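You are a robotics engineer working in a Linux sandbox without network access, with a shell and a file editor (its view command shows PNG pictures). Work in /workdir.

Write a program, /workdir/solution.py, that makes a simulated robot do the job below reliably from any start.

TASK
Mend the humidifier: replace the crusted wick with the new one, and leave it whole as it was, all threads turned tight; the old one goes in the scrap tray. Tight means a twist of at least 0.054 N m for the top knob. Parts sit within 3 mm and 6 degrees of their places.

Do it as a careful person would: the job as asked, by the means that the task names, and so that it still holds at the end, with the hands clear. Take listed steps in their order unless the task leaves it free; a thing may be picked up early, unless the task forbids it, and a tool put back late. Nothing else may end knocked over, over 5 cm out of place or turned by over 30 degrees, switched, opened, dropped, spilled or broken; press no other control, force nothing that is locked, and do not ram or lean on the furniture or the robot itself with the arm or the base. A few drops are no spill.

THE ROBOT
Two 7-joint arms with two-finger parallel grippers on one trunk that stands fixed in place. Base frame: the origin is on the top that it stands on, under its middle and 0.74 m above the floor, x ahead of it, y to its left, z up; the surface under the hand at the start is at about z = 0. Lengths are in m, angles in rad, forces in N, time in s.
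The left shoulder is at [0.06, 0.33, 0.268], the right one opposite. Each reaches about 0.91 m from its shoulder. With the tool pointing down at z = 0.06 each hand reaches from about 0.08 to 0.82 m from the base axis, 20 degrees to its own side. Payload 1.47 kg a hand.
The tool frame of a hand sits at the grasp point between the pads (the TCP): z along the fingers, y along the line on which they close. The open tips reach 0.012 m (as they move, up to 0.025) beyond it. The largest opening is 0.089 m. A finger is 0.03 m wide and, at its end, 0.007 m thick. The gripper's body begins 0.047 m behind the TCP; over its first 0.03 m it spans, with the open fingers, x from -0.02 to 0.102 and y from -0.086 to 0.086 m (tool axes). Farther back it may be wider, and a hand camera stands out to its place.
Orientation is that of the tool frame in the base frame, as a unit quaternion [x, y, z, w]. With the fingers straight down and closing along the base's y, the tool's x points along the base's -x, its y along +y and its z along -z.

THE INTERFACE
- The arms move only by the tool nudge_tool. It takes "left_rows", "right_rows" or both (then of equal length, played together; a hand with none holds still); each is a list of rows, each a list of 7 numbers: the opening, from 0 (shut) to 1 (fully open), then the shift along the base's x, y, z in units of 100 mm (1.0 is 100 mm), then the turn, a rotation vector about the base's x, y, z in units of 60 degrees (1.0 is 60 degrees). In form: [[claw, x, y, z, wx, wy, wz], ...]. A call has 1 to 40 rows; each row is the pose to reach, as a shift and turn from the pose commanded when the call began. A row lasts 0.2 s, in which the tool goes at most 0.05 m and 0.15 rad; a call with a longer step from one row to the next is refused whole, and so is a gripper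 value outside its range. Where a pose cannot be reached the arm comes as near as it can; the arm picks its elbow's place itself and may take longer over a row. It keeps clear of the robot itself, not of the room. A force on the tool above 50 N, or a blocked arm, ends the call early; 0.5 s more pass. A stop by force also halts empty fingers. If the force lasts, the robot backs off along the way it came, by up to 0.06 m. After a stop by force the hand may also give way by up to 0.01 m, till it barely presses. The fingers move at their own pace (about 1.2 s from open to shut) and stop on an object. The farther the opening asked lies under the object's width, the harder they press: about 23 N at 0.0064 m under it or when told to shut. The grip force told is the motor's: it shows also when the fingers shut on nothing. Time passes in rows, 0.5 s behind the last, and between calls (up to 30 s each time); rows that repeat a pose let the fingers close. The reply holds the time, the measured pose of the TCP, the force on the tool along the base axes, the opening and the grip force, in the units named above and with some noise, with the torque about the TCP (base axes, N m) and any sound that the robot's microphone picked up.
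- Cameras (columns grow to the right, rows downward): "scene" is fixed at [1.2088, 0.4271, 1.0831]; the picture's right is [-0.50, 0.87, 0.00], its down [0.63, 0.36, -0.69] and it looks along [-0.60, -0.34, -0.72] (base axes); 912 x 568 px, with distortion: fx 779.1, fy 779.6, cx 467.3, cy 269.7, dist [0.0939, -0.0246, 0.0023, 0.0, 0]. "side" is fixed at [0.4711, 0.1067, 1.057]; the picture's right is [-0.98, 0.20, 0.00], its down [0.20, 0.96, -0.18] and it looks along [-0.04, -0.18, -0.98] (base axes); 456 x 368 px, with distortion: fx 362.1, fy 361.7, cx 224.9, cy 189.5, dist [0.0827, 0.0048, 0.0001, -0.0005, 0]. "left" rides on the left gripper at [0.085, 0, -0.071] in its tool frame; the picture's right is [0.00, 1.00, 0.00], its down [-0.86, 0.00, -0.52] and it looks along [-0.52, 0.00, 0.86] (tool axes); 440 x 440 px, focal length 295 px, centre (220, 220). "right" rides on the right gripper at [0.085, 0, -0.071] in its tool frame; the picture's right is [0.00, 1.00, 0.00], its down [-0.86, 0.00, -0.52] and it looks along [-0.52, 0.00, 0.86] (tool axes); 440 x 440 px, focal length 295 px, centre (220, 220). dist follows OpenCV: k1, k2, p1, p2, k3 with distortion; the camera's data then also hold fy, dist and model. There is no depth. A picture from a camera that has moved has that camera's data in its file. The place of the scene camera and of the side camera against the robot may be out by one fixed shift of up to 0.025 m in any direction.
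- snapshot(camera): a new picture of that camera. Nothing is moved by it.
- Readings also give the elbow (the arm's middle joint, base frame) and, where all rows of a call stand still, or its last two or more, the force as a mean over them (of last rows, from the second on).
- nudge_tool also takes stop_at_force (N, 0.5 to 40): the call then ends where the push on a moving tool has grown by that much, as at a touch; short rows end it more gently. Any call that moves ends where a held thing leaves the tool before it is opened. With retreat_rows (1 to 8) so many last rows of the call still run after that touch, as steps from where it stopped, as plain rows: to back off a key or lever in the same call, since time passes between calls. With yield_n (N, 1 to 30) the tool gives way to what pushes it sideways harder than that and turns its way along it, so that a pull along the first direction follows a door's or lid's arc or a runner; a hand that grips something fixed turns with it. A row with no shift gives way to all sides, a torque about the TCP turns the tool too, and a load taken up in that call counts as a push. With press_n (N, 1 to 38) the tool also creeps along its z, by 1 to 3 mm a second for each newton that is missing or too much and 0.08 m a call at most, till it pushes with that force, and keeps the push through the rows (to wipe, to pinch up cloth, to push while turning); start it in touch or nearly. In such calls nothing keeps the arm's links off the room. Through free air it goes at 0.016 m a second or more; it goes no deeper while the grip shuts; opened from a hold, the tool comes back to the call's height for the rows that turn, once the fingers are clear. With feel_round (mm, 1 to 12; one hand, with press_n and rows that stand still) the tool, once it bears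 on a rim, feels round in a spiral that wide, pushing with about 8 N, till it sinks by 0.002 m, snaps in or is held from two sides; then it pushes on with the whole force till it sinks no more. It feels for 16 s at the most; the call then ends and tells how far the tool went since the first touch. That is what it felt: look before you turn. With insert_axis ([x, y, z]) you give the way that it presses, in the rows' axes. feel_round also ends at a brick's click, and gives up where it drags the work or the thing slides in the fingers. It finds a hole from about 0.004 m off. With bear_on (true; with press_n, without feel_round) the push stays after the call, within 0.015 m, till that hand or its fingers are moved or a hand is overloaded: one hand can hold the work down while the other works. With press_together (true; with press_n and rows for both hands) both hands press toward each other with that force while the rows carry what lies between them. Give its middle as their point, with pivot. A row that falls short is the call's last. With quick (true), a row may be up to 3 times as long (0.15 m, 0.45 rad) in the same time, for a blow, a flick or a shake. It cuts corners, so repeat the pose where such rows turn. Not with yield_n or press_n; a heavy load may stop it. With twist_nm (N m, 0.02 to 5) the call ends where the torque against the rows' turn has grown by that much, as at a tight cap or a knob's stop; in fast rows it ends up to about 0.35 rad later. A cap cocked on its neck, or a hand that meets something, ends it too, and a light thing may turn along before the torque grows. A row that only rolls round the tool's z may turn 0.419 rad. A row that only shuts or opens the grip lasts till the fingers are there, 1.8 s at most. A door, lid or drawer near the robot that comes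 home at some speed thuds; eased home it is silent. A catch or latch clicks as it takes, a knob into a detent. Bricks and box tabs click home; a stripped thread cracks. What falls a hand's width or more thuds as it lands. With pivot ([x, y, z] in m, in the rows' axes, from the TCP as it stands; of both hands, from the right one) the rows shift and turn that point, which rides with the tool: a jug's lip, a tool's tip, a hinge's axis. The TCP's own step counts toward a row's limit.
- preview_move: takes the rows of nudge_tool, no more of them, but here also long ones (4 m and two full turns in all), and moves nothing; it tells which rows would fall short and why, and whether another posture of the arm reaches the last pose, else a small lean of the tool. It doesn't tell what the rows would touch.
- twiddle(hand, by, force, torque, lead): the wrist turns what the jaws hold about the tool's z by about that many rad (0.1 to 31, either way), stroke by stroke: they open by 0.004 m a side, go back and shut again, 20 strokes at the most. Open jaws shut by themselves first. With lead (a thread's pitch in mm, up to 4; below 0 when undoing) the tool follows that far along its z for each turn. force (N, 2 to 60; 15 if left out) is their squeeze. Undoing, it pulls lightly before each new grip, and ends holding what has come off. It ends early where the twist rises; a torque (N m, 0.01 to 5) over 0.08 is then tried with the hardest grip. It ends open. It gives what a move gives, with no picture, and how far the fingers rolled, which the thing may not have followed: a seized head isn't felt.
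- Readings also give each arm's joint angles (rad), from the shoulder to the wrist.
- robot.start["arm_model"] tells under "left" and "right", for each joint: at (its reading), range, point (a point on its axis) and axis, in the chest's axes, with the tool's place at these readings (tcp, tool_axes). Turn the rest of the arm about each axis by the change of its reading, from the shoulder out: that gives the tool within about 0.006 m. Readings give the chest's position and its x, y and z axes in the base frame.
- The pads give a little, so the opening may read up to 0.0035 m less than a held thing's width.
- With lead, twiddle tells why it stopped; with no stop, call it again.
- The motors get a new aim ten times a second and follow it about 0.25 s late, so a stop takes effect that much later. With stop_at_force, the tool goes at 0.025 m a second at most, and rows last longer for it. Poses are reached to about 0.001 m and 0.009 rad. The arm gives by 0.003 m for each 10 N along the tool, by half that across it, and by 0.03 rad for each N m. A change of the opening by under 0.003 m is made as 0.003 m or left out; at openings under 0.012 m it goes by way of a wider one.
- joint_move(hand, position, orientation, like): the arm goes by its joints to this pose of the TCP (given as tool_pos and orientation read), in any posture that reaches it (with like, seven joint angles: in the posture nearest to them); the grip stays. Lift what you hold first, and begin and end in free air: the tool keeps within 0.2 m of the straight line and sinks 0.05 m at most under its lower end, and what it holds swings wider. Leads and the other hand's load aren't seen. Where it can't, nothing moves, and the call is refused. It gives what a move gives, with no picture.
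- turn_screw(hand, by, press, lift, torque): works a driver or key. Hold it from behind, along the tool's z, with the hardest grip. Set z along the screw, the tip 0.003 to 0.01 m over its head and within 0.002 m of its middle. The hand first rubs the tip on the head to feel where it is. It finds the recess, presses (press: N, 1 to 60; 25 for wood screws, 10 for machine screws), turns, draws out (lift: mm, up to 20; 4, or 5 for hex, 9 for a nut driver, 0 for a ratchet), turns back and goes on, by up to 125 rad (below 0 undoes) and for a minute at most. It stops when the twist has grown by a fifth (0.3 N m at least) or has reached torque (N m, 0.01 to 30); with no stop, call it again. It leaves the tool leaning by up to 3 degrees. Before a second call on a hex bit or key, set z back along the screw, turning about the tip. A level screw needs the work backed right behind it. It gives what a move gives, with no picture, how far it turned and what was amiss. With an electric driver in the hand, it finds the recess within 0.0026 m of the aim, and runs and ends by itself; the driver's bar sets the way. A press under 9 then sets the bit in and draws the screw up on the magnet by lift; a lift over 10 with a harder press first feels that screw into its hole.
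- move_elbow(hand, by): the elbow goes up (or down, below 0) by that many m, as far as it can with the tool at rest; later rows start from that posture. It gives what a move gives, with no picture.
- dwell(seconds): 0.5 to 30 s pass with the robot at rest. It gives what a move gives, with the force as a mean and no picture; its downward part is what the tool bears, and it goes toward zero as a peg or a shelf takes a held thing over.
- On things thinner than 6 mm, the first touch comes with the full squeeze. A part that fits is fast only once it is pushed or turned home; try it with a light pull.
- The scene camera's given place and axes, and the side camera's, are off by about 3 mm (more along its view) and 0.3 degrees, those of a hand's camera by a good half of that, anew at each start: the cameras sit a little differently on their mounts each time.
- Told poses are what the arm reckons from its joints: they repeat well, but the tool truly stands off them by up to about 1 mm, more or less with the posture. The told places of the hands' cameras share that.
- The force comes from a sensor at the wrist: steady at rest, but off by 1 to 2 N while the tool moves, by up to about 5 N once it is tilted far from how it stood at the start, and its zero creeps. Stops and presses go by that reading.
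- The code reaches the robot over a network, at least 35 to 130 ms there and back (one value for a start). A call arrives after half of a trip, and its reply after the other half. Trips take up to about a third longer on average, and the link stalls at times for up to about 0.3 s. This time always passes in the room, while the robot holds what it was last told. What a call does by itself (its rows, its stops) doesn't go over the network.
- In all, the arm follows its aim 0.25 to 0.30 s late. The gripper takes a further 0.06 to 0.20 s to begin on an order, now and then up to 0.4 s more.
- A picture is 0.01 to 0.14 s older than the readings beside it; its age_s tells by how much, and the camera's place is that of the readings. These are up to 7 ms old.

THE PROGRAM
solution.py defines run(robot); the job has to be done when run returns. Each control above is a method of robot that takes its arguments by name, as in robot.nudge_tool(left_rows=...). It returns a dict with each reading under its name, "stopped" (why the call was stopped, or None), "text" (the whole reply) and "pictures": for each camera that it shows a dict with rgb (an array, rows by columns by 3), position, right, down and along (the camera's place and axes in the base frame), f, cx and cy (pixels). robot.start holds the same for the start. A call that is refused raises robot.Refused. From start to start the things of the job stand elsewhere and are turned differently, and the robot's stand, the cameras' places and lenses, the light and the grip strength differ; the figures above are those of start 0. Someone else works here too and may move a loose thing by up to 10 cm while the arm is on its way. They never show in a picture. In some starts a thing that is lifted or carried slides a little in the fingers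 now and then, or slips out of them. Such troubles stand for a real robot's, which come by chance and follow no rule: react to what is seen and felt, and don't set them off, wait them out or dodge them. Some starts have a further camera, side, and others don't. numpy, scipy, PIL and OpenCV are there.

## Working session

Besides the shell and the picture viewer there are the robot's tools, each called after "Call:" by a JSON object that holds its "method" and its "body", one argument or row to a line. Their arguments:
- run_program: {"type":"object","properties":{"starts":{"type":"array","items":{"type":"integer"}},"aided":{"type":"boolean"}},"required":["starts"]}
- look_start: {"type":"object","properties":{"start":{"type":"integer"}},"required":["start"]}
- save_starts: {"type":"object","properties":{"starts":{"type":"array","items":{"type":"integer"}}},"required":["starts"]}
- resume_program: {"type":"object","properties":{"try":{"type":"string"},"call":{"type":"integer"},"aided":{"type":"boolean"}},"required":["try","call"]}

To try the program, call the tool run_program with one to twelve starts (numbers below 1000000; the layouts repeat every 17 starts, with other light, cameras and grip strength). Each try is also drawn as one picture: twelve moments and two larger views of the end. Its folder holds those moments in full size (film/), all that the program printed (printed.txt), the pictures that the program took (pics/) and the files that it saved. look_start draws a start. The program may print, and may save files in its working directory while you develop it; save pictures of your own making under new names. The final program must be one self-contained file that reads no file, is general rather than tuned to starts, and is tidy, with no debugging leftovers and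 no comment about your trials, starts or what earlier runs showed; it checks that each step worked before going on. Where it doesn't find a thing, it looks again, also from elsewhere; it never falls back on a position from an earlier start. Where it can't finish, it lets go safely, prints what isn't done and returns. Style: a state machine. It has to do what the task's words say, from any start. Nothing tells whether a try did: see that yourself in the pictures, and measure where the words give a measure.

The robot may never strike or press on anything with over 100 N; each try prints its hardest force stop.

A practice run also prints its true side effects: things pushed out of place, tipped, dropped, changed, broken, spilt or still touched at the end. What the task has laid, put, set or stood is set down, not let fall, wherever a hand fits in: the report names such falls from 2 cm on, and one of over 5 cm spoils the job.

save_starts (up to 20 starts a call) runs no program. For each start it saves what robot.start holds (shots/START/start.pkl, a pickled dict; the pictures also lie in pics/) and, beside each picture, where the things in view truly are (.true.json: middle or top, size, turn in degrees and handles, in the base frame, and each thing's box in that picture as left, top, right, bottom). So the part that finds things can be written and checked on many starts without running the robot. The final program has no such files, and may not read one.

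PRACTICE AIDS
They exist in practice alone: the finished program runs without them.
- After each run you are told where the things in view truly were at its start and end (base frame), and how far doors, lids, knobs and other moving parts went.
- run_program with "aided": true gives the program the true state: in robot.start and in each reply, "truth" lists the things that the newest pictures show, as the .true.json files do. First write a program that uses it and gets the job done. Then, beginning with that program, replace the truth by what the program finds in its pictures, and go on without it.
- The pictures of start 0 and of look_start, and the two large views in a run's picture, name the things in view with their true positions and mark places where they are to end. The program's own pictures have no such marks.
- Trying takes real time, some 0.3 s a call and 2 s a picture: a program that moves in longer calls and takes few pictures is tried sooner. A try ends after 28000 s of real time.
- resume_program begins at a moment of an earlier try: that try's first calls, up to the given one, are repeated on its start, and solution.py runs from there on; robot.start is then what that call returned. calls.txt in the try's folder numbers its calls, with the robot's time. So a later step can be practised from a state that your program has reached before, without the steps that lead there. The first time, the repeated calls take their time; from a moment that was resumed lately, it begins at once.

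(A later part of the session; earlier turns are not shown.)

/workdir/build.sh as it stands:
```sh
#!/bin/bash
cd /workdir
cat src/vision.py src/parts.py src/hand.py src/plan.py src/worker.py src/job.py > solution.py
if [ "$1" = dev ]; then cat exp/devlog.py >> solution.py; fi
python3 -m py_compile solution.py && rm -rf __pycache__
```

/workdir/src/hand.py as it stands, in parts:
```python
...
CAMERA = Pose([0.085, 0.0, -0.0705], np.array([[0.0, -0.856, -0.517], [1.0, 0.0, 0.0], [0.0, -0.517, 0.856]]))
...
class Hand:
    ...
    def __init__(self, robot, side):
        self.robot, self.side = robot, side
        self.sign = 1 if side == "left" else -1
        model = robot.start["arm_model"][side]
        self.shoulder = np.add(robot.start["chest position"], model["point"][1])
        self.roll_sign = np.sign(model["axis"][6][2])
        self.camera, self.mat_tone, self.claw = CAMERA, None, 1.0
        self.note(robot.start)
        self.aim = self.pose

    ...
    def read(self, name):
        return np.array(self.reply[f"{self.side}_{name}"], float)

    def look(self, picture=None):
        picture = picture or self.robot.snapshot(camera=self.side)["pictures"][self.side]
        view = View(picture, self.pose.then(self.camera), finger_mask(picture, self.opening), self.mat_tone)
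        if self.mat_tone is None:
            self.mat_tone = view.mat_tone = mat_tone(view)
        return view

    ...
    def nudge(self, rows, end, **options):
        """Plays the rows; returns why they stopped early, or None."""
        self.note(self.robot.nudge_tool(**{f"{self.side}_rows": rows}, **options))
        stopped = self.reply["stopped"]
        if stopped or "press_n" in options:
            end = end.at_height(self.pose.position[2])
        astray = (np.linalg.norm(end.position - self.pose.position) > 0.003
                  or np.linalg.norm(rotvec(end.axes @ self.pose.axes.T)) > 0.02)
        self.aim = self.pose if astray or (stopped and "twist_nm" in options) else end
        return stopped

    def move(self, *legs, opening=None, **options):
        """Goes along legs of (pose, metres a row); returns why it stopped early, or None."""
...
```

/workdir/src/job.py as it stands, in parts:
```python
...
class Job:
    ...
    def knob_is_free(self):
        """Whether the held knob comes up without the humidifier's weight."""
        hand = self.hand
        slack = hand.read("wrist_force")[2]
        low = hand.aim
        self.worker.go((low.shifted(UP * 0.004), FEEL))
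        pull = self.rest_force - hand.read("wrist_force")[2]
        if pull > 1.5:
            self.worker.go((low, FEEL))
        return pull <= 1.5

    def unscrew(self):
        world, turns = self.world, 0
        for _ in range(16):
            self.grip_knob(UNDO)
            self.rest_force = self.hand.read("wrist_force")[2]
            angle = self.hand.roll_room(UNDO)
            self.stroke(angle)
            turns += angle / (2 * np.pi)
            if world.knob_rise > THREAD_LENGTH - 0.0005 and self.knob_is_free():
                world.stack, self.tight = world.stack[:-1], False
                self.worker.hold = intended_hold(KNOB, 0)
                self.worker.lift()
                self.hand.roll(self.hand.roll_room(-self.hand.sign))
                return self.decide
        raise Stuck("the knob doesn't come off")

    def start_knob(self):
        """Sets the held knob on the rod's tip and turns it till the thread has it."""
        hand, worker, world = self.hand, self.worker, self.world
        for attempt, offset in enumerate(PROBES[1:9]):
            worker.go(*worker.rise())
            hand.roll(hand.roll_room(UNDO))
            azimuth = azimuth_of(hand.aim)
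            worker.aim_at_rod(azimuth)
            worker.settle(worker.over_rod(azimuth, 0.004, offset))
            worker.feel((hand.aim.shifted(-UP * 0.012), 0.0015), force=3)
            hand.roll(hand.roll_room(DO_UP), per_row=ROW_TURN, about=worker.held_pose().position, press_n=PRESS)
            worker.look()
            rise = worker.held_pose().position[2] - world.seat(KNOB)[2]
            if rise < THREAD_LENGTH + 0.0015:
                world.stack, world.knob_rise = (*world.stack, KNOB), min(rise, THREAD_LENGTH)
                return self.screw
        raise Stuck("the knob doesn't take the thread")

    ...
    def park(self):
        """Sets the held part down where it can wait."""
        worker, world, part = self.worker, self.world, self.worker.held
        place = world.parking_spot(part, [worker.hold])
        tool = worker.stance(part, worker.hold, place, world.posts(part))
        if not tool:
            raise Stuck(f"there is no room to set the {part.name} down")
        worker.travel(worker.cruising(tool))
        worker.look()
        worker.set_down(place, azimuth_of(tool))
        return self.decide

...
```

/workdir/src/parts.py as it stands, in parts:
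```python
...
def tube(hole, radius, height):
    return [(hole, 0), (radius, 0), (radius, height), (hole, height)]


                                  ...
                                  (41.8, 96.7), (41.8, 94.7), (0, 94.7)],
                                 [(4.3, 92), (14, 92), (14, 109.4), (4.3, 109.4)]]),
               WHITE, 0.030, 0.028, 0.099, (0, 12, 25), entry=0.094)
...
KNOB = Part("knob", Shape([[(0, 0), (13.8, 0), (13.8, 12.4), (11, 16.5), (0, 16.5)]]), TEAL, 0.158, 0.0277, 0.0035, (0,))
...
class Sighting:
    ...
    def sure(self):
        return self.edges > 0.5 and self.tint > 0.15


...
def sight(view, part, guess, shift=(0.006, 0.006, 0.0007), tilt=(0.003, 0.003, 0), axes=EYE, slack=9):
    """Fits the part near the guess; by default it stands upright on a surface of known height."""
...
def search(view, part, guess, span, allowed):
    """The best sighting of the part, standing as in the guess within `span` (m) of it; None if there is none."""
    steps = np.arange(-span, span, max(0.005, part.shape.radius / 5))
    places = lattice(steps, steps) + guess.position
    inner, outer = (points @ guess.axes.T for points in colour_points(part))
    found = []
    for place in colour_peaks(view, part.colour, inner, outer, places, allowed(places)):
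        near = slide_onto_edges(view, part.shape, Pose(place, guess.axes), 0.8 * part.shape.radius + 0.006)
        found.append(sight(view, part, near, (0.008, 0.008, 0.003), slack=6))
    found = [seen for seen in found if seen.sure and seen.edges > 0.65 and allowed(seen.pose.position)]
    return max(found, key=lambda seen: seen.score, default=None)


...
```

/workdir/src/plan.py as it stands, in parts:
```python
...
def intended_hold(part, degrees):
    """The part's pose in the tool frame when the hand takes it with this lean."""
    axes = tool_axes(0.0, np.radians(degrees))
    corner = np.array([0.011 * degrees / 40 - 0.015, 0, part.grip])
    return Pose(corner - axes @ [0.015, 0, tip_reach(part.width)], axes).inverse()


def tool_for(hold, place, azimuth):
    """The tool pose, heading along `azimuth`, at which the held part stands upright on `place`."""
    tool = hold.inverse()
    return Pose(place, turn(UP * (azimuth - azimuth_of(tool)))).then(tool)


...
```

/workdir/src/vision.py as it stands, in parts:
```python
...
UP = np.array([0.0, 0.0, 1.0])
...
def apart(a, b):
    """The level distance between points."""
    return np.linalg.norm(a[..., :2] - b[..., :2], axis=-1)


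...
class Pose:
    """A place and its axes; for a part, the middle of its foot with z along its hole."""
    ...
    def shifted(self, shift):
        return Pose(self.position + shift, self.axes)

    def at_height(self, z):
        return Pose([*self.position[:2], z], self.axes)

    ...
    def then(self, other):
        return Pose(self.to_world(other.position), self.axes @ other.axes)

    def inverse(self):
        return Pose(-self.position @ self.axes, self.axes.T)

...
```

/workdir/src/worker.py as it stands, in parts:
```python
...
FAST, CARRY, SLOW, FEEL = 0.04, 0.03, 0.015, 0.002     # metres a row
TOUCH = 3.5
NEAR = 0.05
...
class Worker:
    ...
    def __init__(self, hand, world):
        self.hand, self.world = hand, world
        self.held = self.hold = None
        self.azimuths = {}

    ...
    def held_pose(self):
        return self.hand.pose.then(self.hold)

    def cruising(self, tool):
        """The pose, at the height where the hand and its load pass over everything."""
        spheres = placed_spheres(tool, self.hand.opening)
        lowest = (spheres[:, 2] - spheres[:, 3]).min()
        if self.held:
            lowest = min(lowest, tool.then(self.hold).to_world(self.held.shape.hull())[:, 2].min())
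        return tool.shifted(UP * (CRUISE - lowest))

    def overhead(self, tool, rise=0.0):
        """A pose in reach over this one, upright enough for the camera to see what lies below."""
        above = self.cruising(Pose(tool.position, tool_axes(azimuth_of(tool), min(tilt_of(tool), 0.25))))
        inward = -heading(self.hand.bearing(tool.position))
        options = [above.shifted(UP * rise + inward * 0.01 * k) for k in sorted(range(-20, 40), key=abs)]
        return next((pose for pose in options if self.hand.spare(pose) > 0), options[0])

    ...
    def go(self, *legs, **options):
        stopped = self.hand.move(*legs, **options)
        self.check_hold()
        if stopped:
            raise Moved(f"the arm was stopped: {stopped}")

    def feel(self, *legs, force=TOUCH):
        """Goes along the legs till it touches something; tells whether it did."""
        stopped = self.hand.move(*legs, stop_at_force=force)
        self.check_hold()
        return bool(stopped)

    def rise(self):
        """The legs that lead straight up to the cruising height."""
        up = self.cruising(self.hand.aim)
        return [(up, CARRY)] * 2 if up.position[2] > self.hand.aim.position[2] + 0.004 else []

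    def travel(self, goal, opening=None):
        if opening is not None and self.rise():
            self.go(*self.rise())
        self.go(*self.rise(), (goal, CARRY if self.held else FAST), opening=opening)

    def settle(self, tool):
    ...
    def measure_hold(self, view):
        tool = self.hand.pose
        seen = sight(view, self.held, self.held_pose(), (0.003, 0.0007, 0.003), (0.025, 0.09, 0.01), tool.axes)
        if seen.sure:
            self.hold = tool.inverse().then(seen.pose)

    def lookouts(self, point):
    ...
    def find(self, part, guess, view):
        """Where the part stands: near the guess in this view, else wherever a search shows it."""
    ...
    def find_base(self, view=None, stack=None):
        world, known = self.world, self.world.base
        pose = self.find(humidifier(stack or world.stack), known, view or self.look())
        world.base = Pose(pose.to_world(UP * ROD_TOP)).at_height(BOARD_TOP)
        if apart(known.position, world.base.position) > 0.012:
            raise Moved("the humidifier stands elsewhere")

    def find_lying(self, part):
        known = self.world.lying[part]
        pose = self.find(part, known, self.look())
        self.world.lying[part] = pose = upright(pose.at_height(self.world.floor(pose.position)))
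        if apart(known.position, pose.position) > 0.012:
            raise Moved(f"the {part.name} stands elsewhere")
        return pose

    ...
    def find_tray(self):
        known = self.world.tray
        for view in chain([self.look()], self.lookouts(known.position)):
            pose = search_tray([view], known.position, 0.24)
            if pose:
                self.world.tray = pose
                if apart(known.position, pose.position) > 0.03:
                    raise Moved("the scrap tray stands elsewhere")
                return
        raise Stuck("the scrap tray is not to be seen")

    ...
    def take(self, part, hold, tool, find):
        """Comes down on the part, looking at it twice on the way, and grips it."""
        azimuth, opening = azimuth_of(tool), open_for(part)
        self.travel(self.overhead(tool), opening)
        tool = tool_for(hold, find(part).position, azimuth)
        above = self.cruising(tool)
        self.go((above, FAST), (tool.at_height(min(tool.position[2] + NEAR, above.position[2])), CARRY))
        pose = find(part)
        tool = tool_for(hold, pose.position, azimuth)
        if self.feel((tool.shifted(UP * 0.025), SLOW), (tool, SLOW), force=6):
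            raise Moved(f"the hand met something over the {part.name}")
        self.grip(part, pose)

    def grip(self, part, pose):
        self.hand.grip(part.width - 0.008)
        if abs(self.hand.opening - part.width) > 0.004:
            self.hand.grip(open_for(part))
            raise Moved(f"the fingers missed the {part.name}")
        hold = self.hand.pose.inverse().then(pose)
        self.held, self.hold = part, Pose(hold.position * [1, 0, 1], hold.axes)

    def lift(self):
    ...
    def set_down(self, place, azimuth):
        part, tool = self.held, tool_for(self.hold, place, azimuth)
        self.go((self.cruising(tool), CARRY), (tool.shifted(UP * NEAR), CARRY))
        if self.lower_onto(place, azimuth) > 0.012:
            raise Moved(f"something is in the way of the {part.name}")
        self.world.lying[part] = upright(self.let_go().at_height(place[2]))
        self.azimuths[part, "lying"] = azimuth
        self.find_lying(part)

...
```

```bash
cd /workdir; python3 - <<'EOF'
def sub(p, a, b, n=1):
    s=open(p).read(); assert a in s, (p,a); open(p,'w').write(s.replace(a,b) if n==0 else s.replace(a,b,n))
P='/workdir/src/'
sub(P+'parts.py','return self.edges > 0.5 and self.tint > 0.15','return self.edges > 0.8 or (self.edges > 0.5 and self.tint > 0.15)')
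sub(P+'parts.py','if seen.sure and seen.edges > 0.65 and allowed','if seen.edges > 0.65 and seen.tint > 0.15 and allowed')
sub(P+'parts.py','''(14, 109.4), (4.3, 109.4)]]),''','''(14, 109.4), (4.3, 109.4)]], [tube(54, 57, 5.7)]),''')
sub(P+'hand.py','''        self.camera, self.mat_tone, self.claw = CAMERA, None, 1.0
''','''        self.camera, self.mat_tone, self.claw, self.pressed = CAMERA, None, 1.0, False
''')
sub(P+'hand.py','''        if stopped or "press_n" in options:
            end = end.at_height(self.pose.position[2])
''','''        if stopped or self.pressed or "press_n" in options:
            end = end.at_height(self.pose.position[2])
        self.pressed = "press_n" in options
''')
sub(P+'worker.py','''        if opening is not None and self.rise():
            self.go(*self.rise())
        self.go(*self.rise(), (goal, CARRY if self.held else FAST), opening=opening)
''','''        self.go(*self.rise(), (goal, CARRY if self.held else FAST), opening=opening)
''')
sub(P+'worker.py','''        world, known = self.world, self.world.base
''','''        world, known, aim = self.world, self.world.base, self.hand.aim
''')
sub(P+'worker.py','''        if apart(known.position, world.base.position) > 0.012:''','''        if apart(known.position, world.base.position) > 0.012 or self.hand.aim is not aim:''')
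sub(P+'worker.py','''        known = self.world.lying[part]
''','''        known, aim = self.world.lying[part], self.hand.aim
''')
sub(P+'worker.py','''        if apart(known.position, pose.position) > 0.012:''','''        if apart(known.position, pose.position) > 0.012 or self.hand.aim is not aim:''')
sub(P+'worker.py','''        known = self.world.tray
''','''        known, aim = self.world.tray, self.hand.aim
''')
sub(P+'worker.py','''                if apart(known.position, pose.position) > 0.03:''','''                if apart(known.position, pose.position) > 0.03 or self.hand.aim is not aim:''')
sub(P+'worker.py','''        self.travel(self.overhead(tool), opening)
        tool = tool_for(hold, find(part).position, azimuth)
        above = self.cruising(tool)
        self.go((above, FAST), (tool.at_height(min(tool.position[2] + NEAR, above.position[2])), CARRY))
        pose = find(part)
        tool = tool_for(hold, pose.position, azimuth)
        if self.feel((tool.shifted(UP * 0.025), SLOW), (tool, SLOW), force=6):''','''        self.travel(self.overhead(tool))
        pose = find(part)
        tool = tool_for(hold, pose.position, azimuth)
        if apart(self.hand.aim.position, tool.position) > 0.003 or self.hand.aim.position[2] > tool.position[2] + 0.065:
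            self.go((self.cruising(tool), FAST), (tool.shifted(UP * NEAR), CARRY), opening=opening)
            pose = find(part)
            tool = tool_for(hold, pose.position, azimuth)
        if self.feel((tool.shifted(UP * 0.035), SLOW), (tool, SLOW), force=6, opening=opening):''')
sub(P+'worker.py','''    def feel(self, *legs, force=TOUCH):''','''    def feel(self, *legs, force=TOUCH, opening=None):''')
sub(P+'worker.py','''self.hand.move(*legs, stop_at_force=force)''','''self.hand.move(*legs, opening=opening, stop_at_force=force)''')
sub(P+'worker.py','''        tool = self.hand.pose
        seen = sight(view, self.held, self.held_pose(), (0.003, 0.0007, 0.003), (0.025, 0.09, 0.01), tool.axes)
        if seen.sure:
            self.hold = tool.inverse().then(seen.pose)
''','''        """Fits the held part; its height and lean stay as gripped unless it has clearly slid in the fingers."""
        tool, gripped = self.hand.pose, self.hand.pose.then(self.gripped)
        seen = sight(view, self.held, self.held_pose(), (0.003, 0.0007, 0.003), (0.025, 0.09, 0.01), tool.axes)
        if not seen.sure:
            return
        slide = gripped.inverse().then(seen.pose)
        if abs(slide.position[2]) > 0.002 or slide.lean > 0.05:
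            self.gripped = tool.inverse().then(seen.pose)
        else:
            seen = sight(view, self.held, gripped, (0.002, 0.002, 0.0002), (0.01, 0.01, 0), gripped.axes, slack=5)
        self.hold = tool.inverse().then(seen.pose)
''')
sub(P+'worker.py','''        self.held = self.hold = None
''','''        self.held = self.hold = self.gripped = None
''')
sub(P+'worker.py','''        self.held, self.hold = part, Pose(hold.position * [1, 0, 1], hold.axes)
''','''        self.held = part
        self.hold = self.gripped = Pose(hold.position * [1, 0, 1], hold.axes)
''')
sub(P+'worker.py','''        worker.look()
''' if False else '''        self.go((self.cruising(tool), CARRY), (tool.shifted(UP * NEAR), CARRY))
        if self.lower''','''        self.go(*self.rise(), (self.cruising(tool), CARRY), (tool.shifted(UP * NEAR), CARRY))
        self.look()
        if self.lower''')
sub(P+'job.py','''        worker.travel(worker.cruising(tool))
        worker.look()
        worker.set_down''','''        worker.set_down''')
sub(P+'job.py','''        slack = hand.read("wrist_force")[2]
''','')
sub(P+'job.py','low.shifted(UP * 0.004), FEEL','low.shifted(UP * 0.006), FEEL')
sub(P+'job.py','''            self.worker.go((low, FEEL))''','''            self.worker.go((hand.aim.shifted(-UP * 0.003), FEEL))''')
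sub(P+'job.py','''                self.worker.hold = intended_hold(KNOB, 0)
''','')
EOF
./build.sh dev; grep -m2 STOP runs/011_start0/printed.txt | cut -c1-400; grep -v "search<" runs/011_start2/printed.txt | cut -c1-190 | sed -n '1,22p;60,135p'
```

```text
   70 t121.6 l n14 p[660.2  54.6  38.2] miss[ 0.5  0.1 11.7] az48 sw72 ti0 F[-0.1 -0.1  0.8] Tz0.01 o27.3 stop_ STOP:stopped in row 11 (left hand): the force on the tool changed by as much as was asked; the commanded pose now l [lower_onto<set_down]
   87 t142.6 l n14 p[630.2 190.2  30.3] miss[ 0.5  0.4 12.2] az31 sw45 ti0 F[-0.2  0.1  1.2] Tz0.00 o23.7 stop_ STOP:stopped in row 10 (left hand): the force on the tool changed by as much as was asked; the commanded pose now l [lower_onto<set_down]
== survey call 0 t0 cpu1 held=None stack=-1
   1 t1.8 l n4 p[270.  220.1 419.6] miss[ 0.   0.1 -0.4] az-0 sw28 ti0 F[ 0.7  0.  -0.3] Tz0.00 o88.7  [survey<run]
   3 t3.3 r n3 p[ 269.9 -220.   419.8] miss[-0.1  0.  -0.2] az-0 sw28 ti0 F[0.  0.3 0.2] Tz0.00 o88.7  [survey<run]
   5 t5.7 l n8 p[299.4 400.5 419.6] miss[-0.6  0.5 -0.4] az61 sw45 ti0 F[ 0.3  0.2 -0.1] Tz0.00 o88.7  [survey<run]
== calibrate call 5 t6 cpu2 held=None stack=7
   6 t9.2 r n8 p[341.6 -11.7 235.1] miss[ 0.3 -0.2  0.1] az3 sw45 ti0 F[0.5 0.4 0.2] Tz-0.01 o43.5  [travel<calibrate]
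      see p7 humidifier [356.3   7.   12.2] d[-1.5 -0.2  3.2] lean 0.2 e0.82 c0.23 ERR [1.  0.9] z 3.2 ttilt 0 [find<find_base<calibrate]
   8 t10.8 r n4 p[341.1 -11.8 235.3] miss[-0.2 -0.3  0.3] az-86 sw134 ti0 F[0.1 0.4 0.1] Tz0.00 o43.5  [roll<calibrate]
      see p9 humidifier [357.2   5.9  11.8] d[ 0.2 -1.1  2.8] lean 0.1 e0.84 c0.20 ERR [ 1.  -0.3] z 2.8 ttilt 0 [find<find_base<calibrate]
   10 t12.4 r n4 p[341.6 -11.3 235.2] miss[0.3 0.2 0.2] az-174 sw223 ti0 F[ 0.   0.2 -0.3] Tz-0.01 o43.5  [roll<calibrate]
      see p11 humidifier [356.8   5.   11.8] d[-0.2 -0.8  2.8] lean 0.2 e0.88 c0.33 ERR [ 0.3 -0.8] z 2.8 ttilt 0 [find<find_base<calibrate]
   12 t14.0 r n4 p[341.4 -11.1 235. ] miss[0.1 0.4 0. ] az97 sw312 ti0 F[0.2 0.  0.3] Tz0.00 o43.5  [roll<calibrate]
      see p13 humidifier [355.7   5.6  11.6] d[-0.6  0.4  2.6] lean 0.2 e0.87 c0.35 ERR [-0.2  0.2] z 2.6 ttilt 0 [find<find_base<calibrate]
   mount mm [-0.3 -1.9  2.5] mrad [-1.5 -2.1 -1. ]
== unscrew call 13 t14 cpu2 held=None stack=7
   14 t15.2 r n1 p[356.3   6.  224.9] miss[-0.2  0.1 -0.4] az97 sw312 ti0 F[-0.2  0.4  0.1] Tz0.00 o43.5  [travel<grip_knob]
   15 t16.5 r n2 p[356.3   5.9 225.9] miss[-0.2  0.   0.6] az91 sw317 ti0 F[0.  0.3 0.3] Tz0.00 o36.9  [roll<grip_knob]
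      see p16 humidifier [356.5   5.8   9.2] d[ 0.  -0.1  0.2] lean 0.1 e0.83 c0.38 ERR [0.3 0.1] z 0.2 ttilt 0 [find<find_base<see_knob]
      see p16 knob [356.3   6.1 167.1] d[0.  0.  0.1] lean 0.0 e0.85 c0.82 ERR [0.3 0.1] z 0.1 ttilt 0 [see_knob<grip_knob<unscrew]
   17 t18.5 r n3 p[355.4   5.4 194.6] miss[-0.9 -0.7 -0.8] az91 sw317 ti0 F[-0.2 -0.2  0. ] Tz0.00 o36.9 stop_ [grip_knob<unscrew]
   18 t20.3 r n1 p[356.1   6.3 195.8] miss[-0.2  0.2  0.4] az91 sw317 ti0 F[-0.1  0.1  0.6] Tz-0.08 o27.2  [grip<grip]
   19 t23.7 r n12 p[356.9   6.2 196.7] miss[0.6 0.1 0.3] az7 sw42 ti0 F[-1.3 -2.5  5.9] Tz-0.01 o27.2 press [roll<stroke]
      see p51 humidifier [358.2   5.5   9. ] d[ 0.8 -0.6 -0. ] lean 0.2 e0.81 c0.37 ERR [ 0.8 -0.1] z -0.0 ttilt 0 [find<find_base<see_knob]
      see p51 knob [357.8   5.9 173.2] d[0.  0.  0.1] lean 0.0 e0.82 c0.51 ERR [ 0.8 -0.1] z 0.2 ttilt 0 [see_knob<grip_knob<unscrew]
   52 t92.7 r n1 p[357.9   5.9 198.9] miss[ 0.1  0.  -2.6] az90 sw318 ti0 F[0.1 0.3 0.1] Tz-0.01 o36.5  [grip_knob<unscrew]
   53 t94.5 r n1 p[357.7   6.1 198.9] miss[-0.1  0.2 -2.6] az90 sw318 ti0 F[0.1 0.2 0.3] Tz0.00 o27.2  [grip<grip]
   54 t97.9 r n12 p[357.8   6.5 199.8] miss[ 0.   0.6 -2.6] az6 sw43 ti0 F[-1.1  0.2  5.1] Tz-0.02 o27.2 press [roll<stroke]
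   55 t99.2 r n3 p[357.7   5.7 200.9] miss[-0.1 -0.2 -2.9] az5 sw43 ti0 F[0.5 0.6 0.1] Tz-0.01 o27.2  [knob_is_free<unscrew]
   56 t100.2 r n2 p[357.5   5.7 222.5] miss[-0.3 -0.2 -2.8] az5 sw43 ti0 F[-0.1  0.3 -0.2] Tz-0.02 o27.2  [lift<unscrew]
      see p57 knob [359.1   5.8 195.4] d[1.5 0.1 1.1] lean 0.3 e0.98 c0.55 ERR [ 2.1 -0.2] z -1.6 ttilt 0 [measure_hold<look<lift]
   58 t101.2 r n1 p[357.6   5.9 222.4] miss[-0.2  0.  -2.9] az5 sw44 ti0 F[ 0.2  0.3 -0.1] Tz-0.01 o27.2  [roll<unscrew]
== park call 58 t101 cpu3 held=knob stack=6
   60 t103.1 r n5 p[464.2 100.  221.2] miss[ 0.7 -0.4 -3. ] az-11 sw58 ti0 F[ 0.2  0.2 -0.2] Tz-0.01 o27.2  [travel<park]
      see p61 knob [464.7  99.8 194.6] d[-0.8  0.2  0.6] lean 0.8 e0.98 c0.61 ERR [ 1.8 -1.2] z -1.4 ttilt 0 [measure_hold<look<park]
   62 t105.1 r n6 p[463.5 100.6  85.4] miss[-0.6  0.3 -0.2] az-11 sw58 ti1 F[ 0.2 -0.3  0. ] Tz0.02 o27.2  [set_down<park]
   63 t108.9 r n14 p[463.7 100.8  34.7] miss[-0.4  0.5 11.1] az-11 sw58 ti1 F[-0.2 -0.3  0.7] Tz0.00 o27.2 stop_ STOP:stopped in row 11 (right hand): the force on the tool changed by as much
   64 t111.0 r n5 p[463.2 100.2  84.6] miss[-0.9 -0.1 -0.1] az-11 sw58 ti1 F[ 0.   0.2 -0.1] Tz-0.01 o43.5  [let_go<set_down]
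      see p65 knob [464.  100.5   9. ] d[-0.8  0.   0. ] lean 0.0 e0.87 c0.77 ERR [-0.  -0.5] z 0.0 ttilt 0 [find<find_lying<set_down]
== take_off call 65 t111 cpu3 held=None stack=6
   67 t113.0 r n6 p[463.3 100.9 220.8] miss[-0.8  0.6  0.2] az-11 sw58 ti1 F[0.  0.4 0. ] Tz-0.01 o43.5  [travel<take]
   68 t115.3 r n4 p[356.9   7.  220.9] miss[-0.9  1.1  0.4] az4 sw45 ti0 F[ 0.1  0.3 -0.1] Tz-0.02 o39.5  [travel<take]
      see p69 humidifier [358.1   5.9   8.9] d[ 0.4  0.  -0.1] lean 0.1 e0.78 c0.23 ERR [-0. -0.] z -0.1 ttilt 0 [find<find_base<find_mounted]
   70 t116.5 r n2 p[357.    6.9 220.9] miss[-1.   0.9 -0. ] az4 sw45 ti0 F[0.  0.3 0. ] Tz-0.01 o39.5  [take<take_off]
      see p71 humidifier [357.9   5.7   8.9] d[-0.  -0.3 -0.1] lean 0.1 e0.77 c0.22 ERR [-0.1 -0. ] z -0.1 ttilt 0 [find<find_base<find_mounted]
   72 t119.0 r n4 p[357.3   7.2 178.9] miss[-0.6  1.2 -0. ] az4 sw45 ti0 F[0.  0.2 0.1] Tz-0.01 o39.5 stop_ [take<take_off]
   73 t121.0 r n1 p[357.5   6.7 179.8] miss[-0.4  0.7  0.9] az4 sw45 ti0 F[ 0.  -0.1  0.1] Tz-0.01 o23.2  [grip<grip]
   74 t123.2 r n4 p[357.4   6.7 227.1] miss[-0.5  0.7 -0.8] az4 sw45 ti0 F[ 0.2  0.3 -0.5] Tz-0.01 o23.2  [lift<take_off]
      see p75 deflector [357.5   6.7 197.1] d[-0.3 -0.1  0.8] lean 0.5 e0.71 c0.74 ERR [ 0.5 -0.3] z 0.1 ttilt 0 [measure_hold<look<lift]
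== park call 75 t123 cpu4 held=deflector stack=5
   77 t125.5 r n6 p[298.6 145.4 227. ] miss[-1.1  0.5  0. ] az-8 sw72 ti1 F[ 0.4  0.3 -0.3] Tz-0.01 o23.2  [travel<park]
      see p78 deflector [299.5 145.6 196.6] d[ 0.4  0.1 -0.5] lean 0.8 e0.70 c0.74 ERR [ 0.4 -0.4] z 0.6 ttilt 1 [measure_hold<look<park]
   79 t127.5 r n6 p[298.8 145.5  89.1] miss[-0.7  0.8 -0.3] az-8 sw72 ti1 F[0.2 0.3 0.3] Tz-0.01 o23.2  [set_down<park]
   80 t131.2 r n14 p[299.  145.7  39.2] miss[-0.5  1.  11.8] az-8 sw72 ti1 F[0.1 0.1 0. ] Tz-0.01 o23.2 stop_ STOP:stopped in row 10 (right hand): the force on the tool changed by as much as
   81 t133.2 r n5 p[299.  144.8  89.2] miss[-0.5  0.1  0. ] az-8 sw72 ti1 F[-0.1  0.4 -0.1] Tz-0.01 o39.5  [let_go<set_down]
      see p82 deflector [299.6 145.6   8.4] d[-0.  -0.4 -0.6] lean 0.1 e0.84 c0.84 ERR [ 0.6 -0.4] z -0.6 ttilt 0 [find<find_lying<set_down]
== take_off call 82 t133 cpu4 held=None stack=5
   84 t135.5 r n6 p[298.9 144.7 221.1] miss[-0.6  0.  -0.1] az-8 sw72 ti1 F[0.  0.2 0. ] Tz-0.01 o39.5  [travel<take]
   85 t137.2 r n4 p[357.4   5.9 221.5] miss[-0.5 -0.1  0.6] az4 sw45 ti0 F[-0.1  0.4 -0.1] Tz-0.01 o43.5  [travel<take]
      see p86 humidifier [357.7   6.5   8.8] d[-0.3  0.5 -0.2] lean 0.2 e0.76 c0.29 ERR [0.2 0.5] z -0.2 ttilt 0 [find<find_base<find_mounted]
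   87 t138.4 r n2 p[357.6   6.5 212.6] miss[-0.6  0.  -0.2] az4 sw45 ti0 F[ 0.   0.1 -0.4] Tz-0.01 o43.5  [take<take_off]
      see p88 humidifier [357.7   6.1   8.8] d[-0.5 -0.4 -0.2] lean 0.1 e0.76 c0.29 ERR [0.2 0.1] z -0.2 ttilt 0 [find<find_base<find_mounted]
   89 t141.2 r n4 p[357.7   7.2 162.5] miss[-0.5  1.1 -0.3] az4 sw45 ti0 F[0.  0.3 0.1] Tz-0.01 o43.5 stop_ [take<take_off]
   90 t143.2 r n1 p[357.3   6.4 162.4] miss[-0.9  0.3 -0.4] az4 sw45 ti0 F[0.2 0.2 0. ] Tz-0.01 o27.2  [grip<grip]
   91 t146.1 r n11 p[357.3   6.3 315.3] miss[-0.9  0.2  0.2] az4 sw45 ti0 F[ 0.3  0.4 -1.1] Tz-0.01 o27.2  [lift<take_off]
      see p92 housing [357.6   6.  191.5] d[-0.5 -0.3 -0.4] lean 0.1 e0.75 c0.31 ERR [ 0.7 -0.8] z -0.5 ttilt 0 [measure_hold<look<lift]
== park call 92 t146 cpu4 held=housing stack=4
   94 t148.8 r n9 p[ 509.4 -214.5  315.1] miss[-0.2  0.2  0. ] az-30 sw45 ti1 F[-0.1  0.4 -0.8] Tz-0.01 o27.2  [travel<park]
      see p95 housing [ 510.9 -215.7  191.3] d[ 0.2 -0.2 -0.1] lean 0.7 e0.83 c0.51 ERR [ 0.4 -1.3] z 0.3 ttilt 1 [measure_hold<look<park]
   96 t150.8 r n6 p[ 509.4 -214.   173.9] miss[-0.3  0.8  0. ] az-30 sw45 ti1 F[-0.2  0.4 -1. ] Tz-0.01 o27.2  [set_down<park]
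   97 t154.6 r n14 p[ 509.2 -214.7  123.5] miss[-0.5  0.1 11.6] az-30 sw45 ti1 F[-0.1  0.1 -0.8] Tz-0.01 o27.2 stop_ STOP:stopped in row 11 (right hand): the force on the tool changed by as 
   98 t156.7 r n5 p[ 509.5 -214.5  173.4] miss[-0.2  0.3 -0.1] az-30 sw45 ti1 F[0.2 0.3 0.1] Tz-0.01 o44.1  [let_go<set_down]
      see p99 housing [ 510.1 -214.4   -0.7] d[-0.1  0.4 -0.7] lean 0.1 e0.85 c0.58 ERR [ 0.2 -0.3] z -0.7 ttilt 0 [find<find_lying<set_down]
== take_off call 99 t157 cpu4 held=None stack=4
   101 t158.1 r n3 p[ 509.5 -214.5  220.7] miss[-0.2  0.3  0.2] az-30 sw45 ti1 F[0.  0.2 0. ] Tz-0.01 o44.1  [travel<take]
   102 t160.2 r n7 p[357.3   6.9 220.3] miss[-0.9  0.8 -0.1] az4 sw45 ti0 F[-0.1  0.1 -0.3] Tz-0.01 o35.9  [travel<take]
      see p103 humidifier [358.2   5.2   8.7] d[ 0.  -0.9 -0.3] lean 0.1 e0.87 c0.28 ERR [ 0.2 -0.4] z -0.3 ttilt 0 [find<find_base<find_mounted]
   104 t161.4 r n2 p[357.4   6.5 194.8] miss[-0.8  0.9  0.3] az4 sw45 ti0 F[-0.1  0.3  0.1] Tz0.00 o35.9  [take<take_off]
      see p105 humidifier [358.5   6.    8.8] d[ 0.3  0.4 -0.2] lean 0.1 e0.88 c0.25 ERR [0.3 0.2] z -0.2 ttilt 0 [find<find_base<find_mounted]
   106 t164.1 r n4 p[357.5   6.8 144.3] miss[-0.8  0.6 -0.2] az4 sw45 ti0 F[-0.2  0.3  0.1] Tz-0.01 o35.9 stop_ [take<take_off]
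   107 t166.1 r n1 p[357.5   6.7 144.2] miss[-0.8  0.5 -0.3] az4 sw45 ti0 F[-0.2  0.2  0.3] Tz-0.01 o19.6  [grip<grip]
   108 t168.0 r n6 p[357.2   6.5 225. ] miss[-1.1  0.3 -0.3] az4 sw45 ti0 F[-0.2  0.1 -0.5] Tz-0.02 o19.6  [lift<take_off]
      see p109 spacer [356.4   6.4 197.4] d[-1.6 -0.1  0.6] lean 3.6 e0.62 c0.34 ERR [-0.1 -0.5] z 0.4 ttilt 0 [measure_hold<look<lift]
== park call 109 t168 cpu4 held=spacer stack=3
   111 t169.9 r n5 p[238.6  55.2 224.3] miss[-0.5  0.5 -0.3] az20 sw45 ti4 F[0.2 0.2 0. ] Tz-0.02 o19.6  [travel<park]
      see p112 spacer [239.7  55.5 196.6] d[ 0.2  0.  -0.2] lean 0.1 e0.62 c0.30 ERR [-0.4 -0.5] z 1.6 ttilt 4 [measure_hold<look<park]
   113 t171.9 r n6 p[237.8  55.1  86.5] miss[-1.2  0.4 -0.2] az20 sw45 ti4 F[0.1 0.3 0.2] Tz-0.01 o19.6  [set_down<park]
   114 t175.4 r n14 p[238.5  55.4  37.7] miss[-0.5  0.7 13. ] az20 sw45 ti4 F[0.1 0.1 0.4] Tz-0.01 o19.6 stop_ STOP:stopped in row 9 (right hand): the force on the tool changed by as much as
   115 t177.4 r n5 p[238.4  55.4  87.8] miss[-0.6  0.7  0.1] az20 sw45 ti4 F[ 0.  -0.1  0.1] Tz-0.01 o35.5  [let_go<set_down]
      see p116 spacer [240.   55.8   8.8] d[ 0.4 -0.  -0.2] lean 0.0 e0.91 c0.52 ERR [-0.  -0.3] z -0.2 ttilt 0 [find<find_lying<set_down]
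== take_off call 116 t177 cpu4 held=None stack=3
   118 t179.5 r n6 p[238.2  54.9 221.5] miss[-0.8  0.2 -0.3] az20 sw45 ti4 F[-0.1  0.  -0.1] Tz-0.02 o35.5  [travel<take]
   119 t180.9 r n4 p[349.5   6.1 222.7] miss[-0.5  0.4 -0. ] az4 sw46 ti15 F[-0.4 -0.6  0.8] Tz0.01 o46.7  [travel<take]
      see p120 humidifier [358.2   6.    8.8] d[-0.1 -0.2 -0.2] lean 0.0 e0.93 c0.26 ERR [ 0.1 -0. ] z -0.2 ttilt 0 [find<find_base<find_mounted]
   121 t183.2 r n6 p[348.4   6.  182.2] miss[-1.4  0.5 -0.3] az4 sw46 ti40 F[-0.5 -1.8  1.7] Tz0.15 o46.7  [take<take_off]
      see p122 humidifier [358.8   6.1   9.2] d[0.7 0.1 0.2] lean 0.1 e0.91 c0.11 ERR [0.8 0.4] z 0.2 ttilt 0 [find<find_base<find_mounted]
   123 t185.8 r n8 p[ 365.3 -122.9  219.6] miss[-0.6  0.9 -0.5] az4 sw30 ti1 F[ 0.2  0.  -0.2] Tz-0.02 o46.7  [travel<lookouts]
      see p124 humidifier [357.    6.    8.5] d[-0.  -0.1 -0.5] lean 0.0 e0.95 c0.26 ERR [-0.9 -0. ] z -0.5 ttilt 0 [find<find_base<find_mounted]
   125 t191.9 r n12 p[351.  -14.9 168. ] miss[  2.2 -20.4  35.5] az4 sw44 ti34 F[-1.  -3.5  2.1] Tz0.10 o46.7 stop_ STOP:stopped in row 9 (right hand): the force on the tool changed by as mu
```

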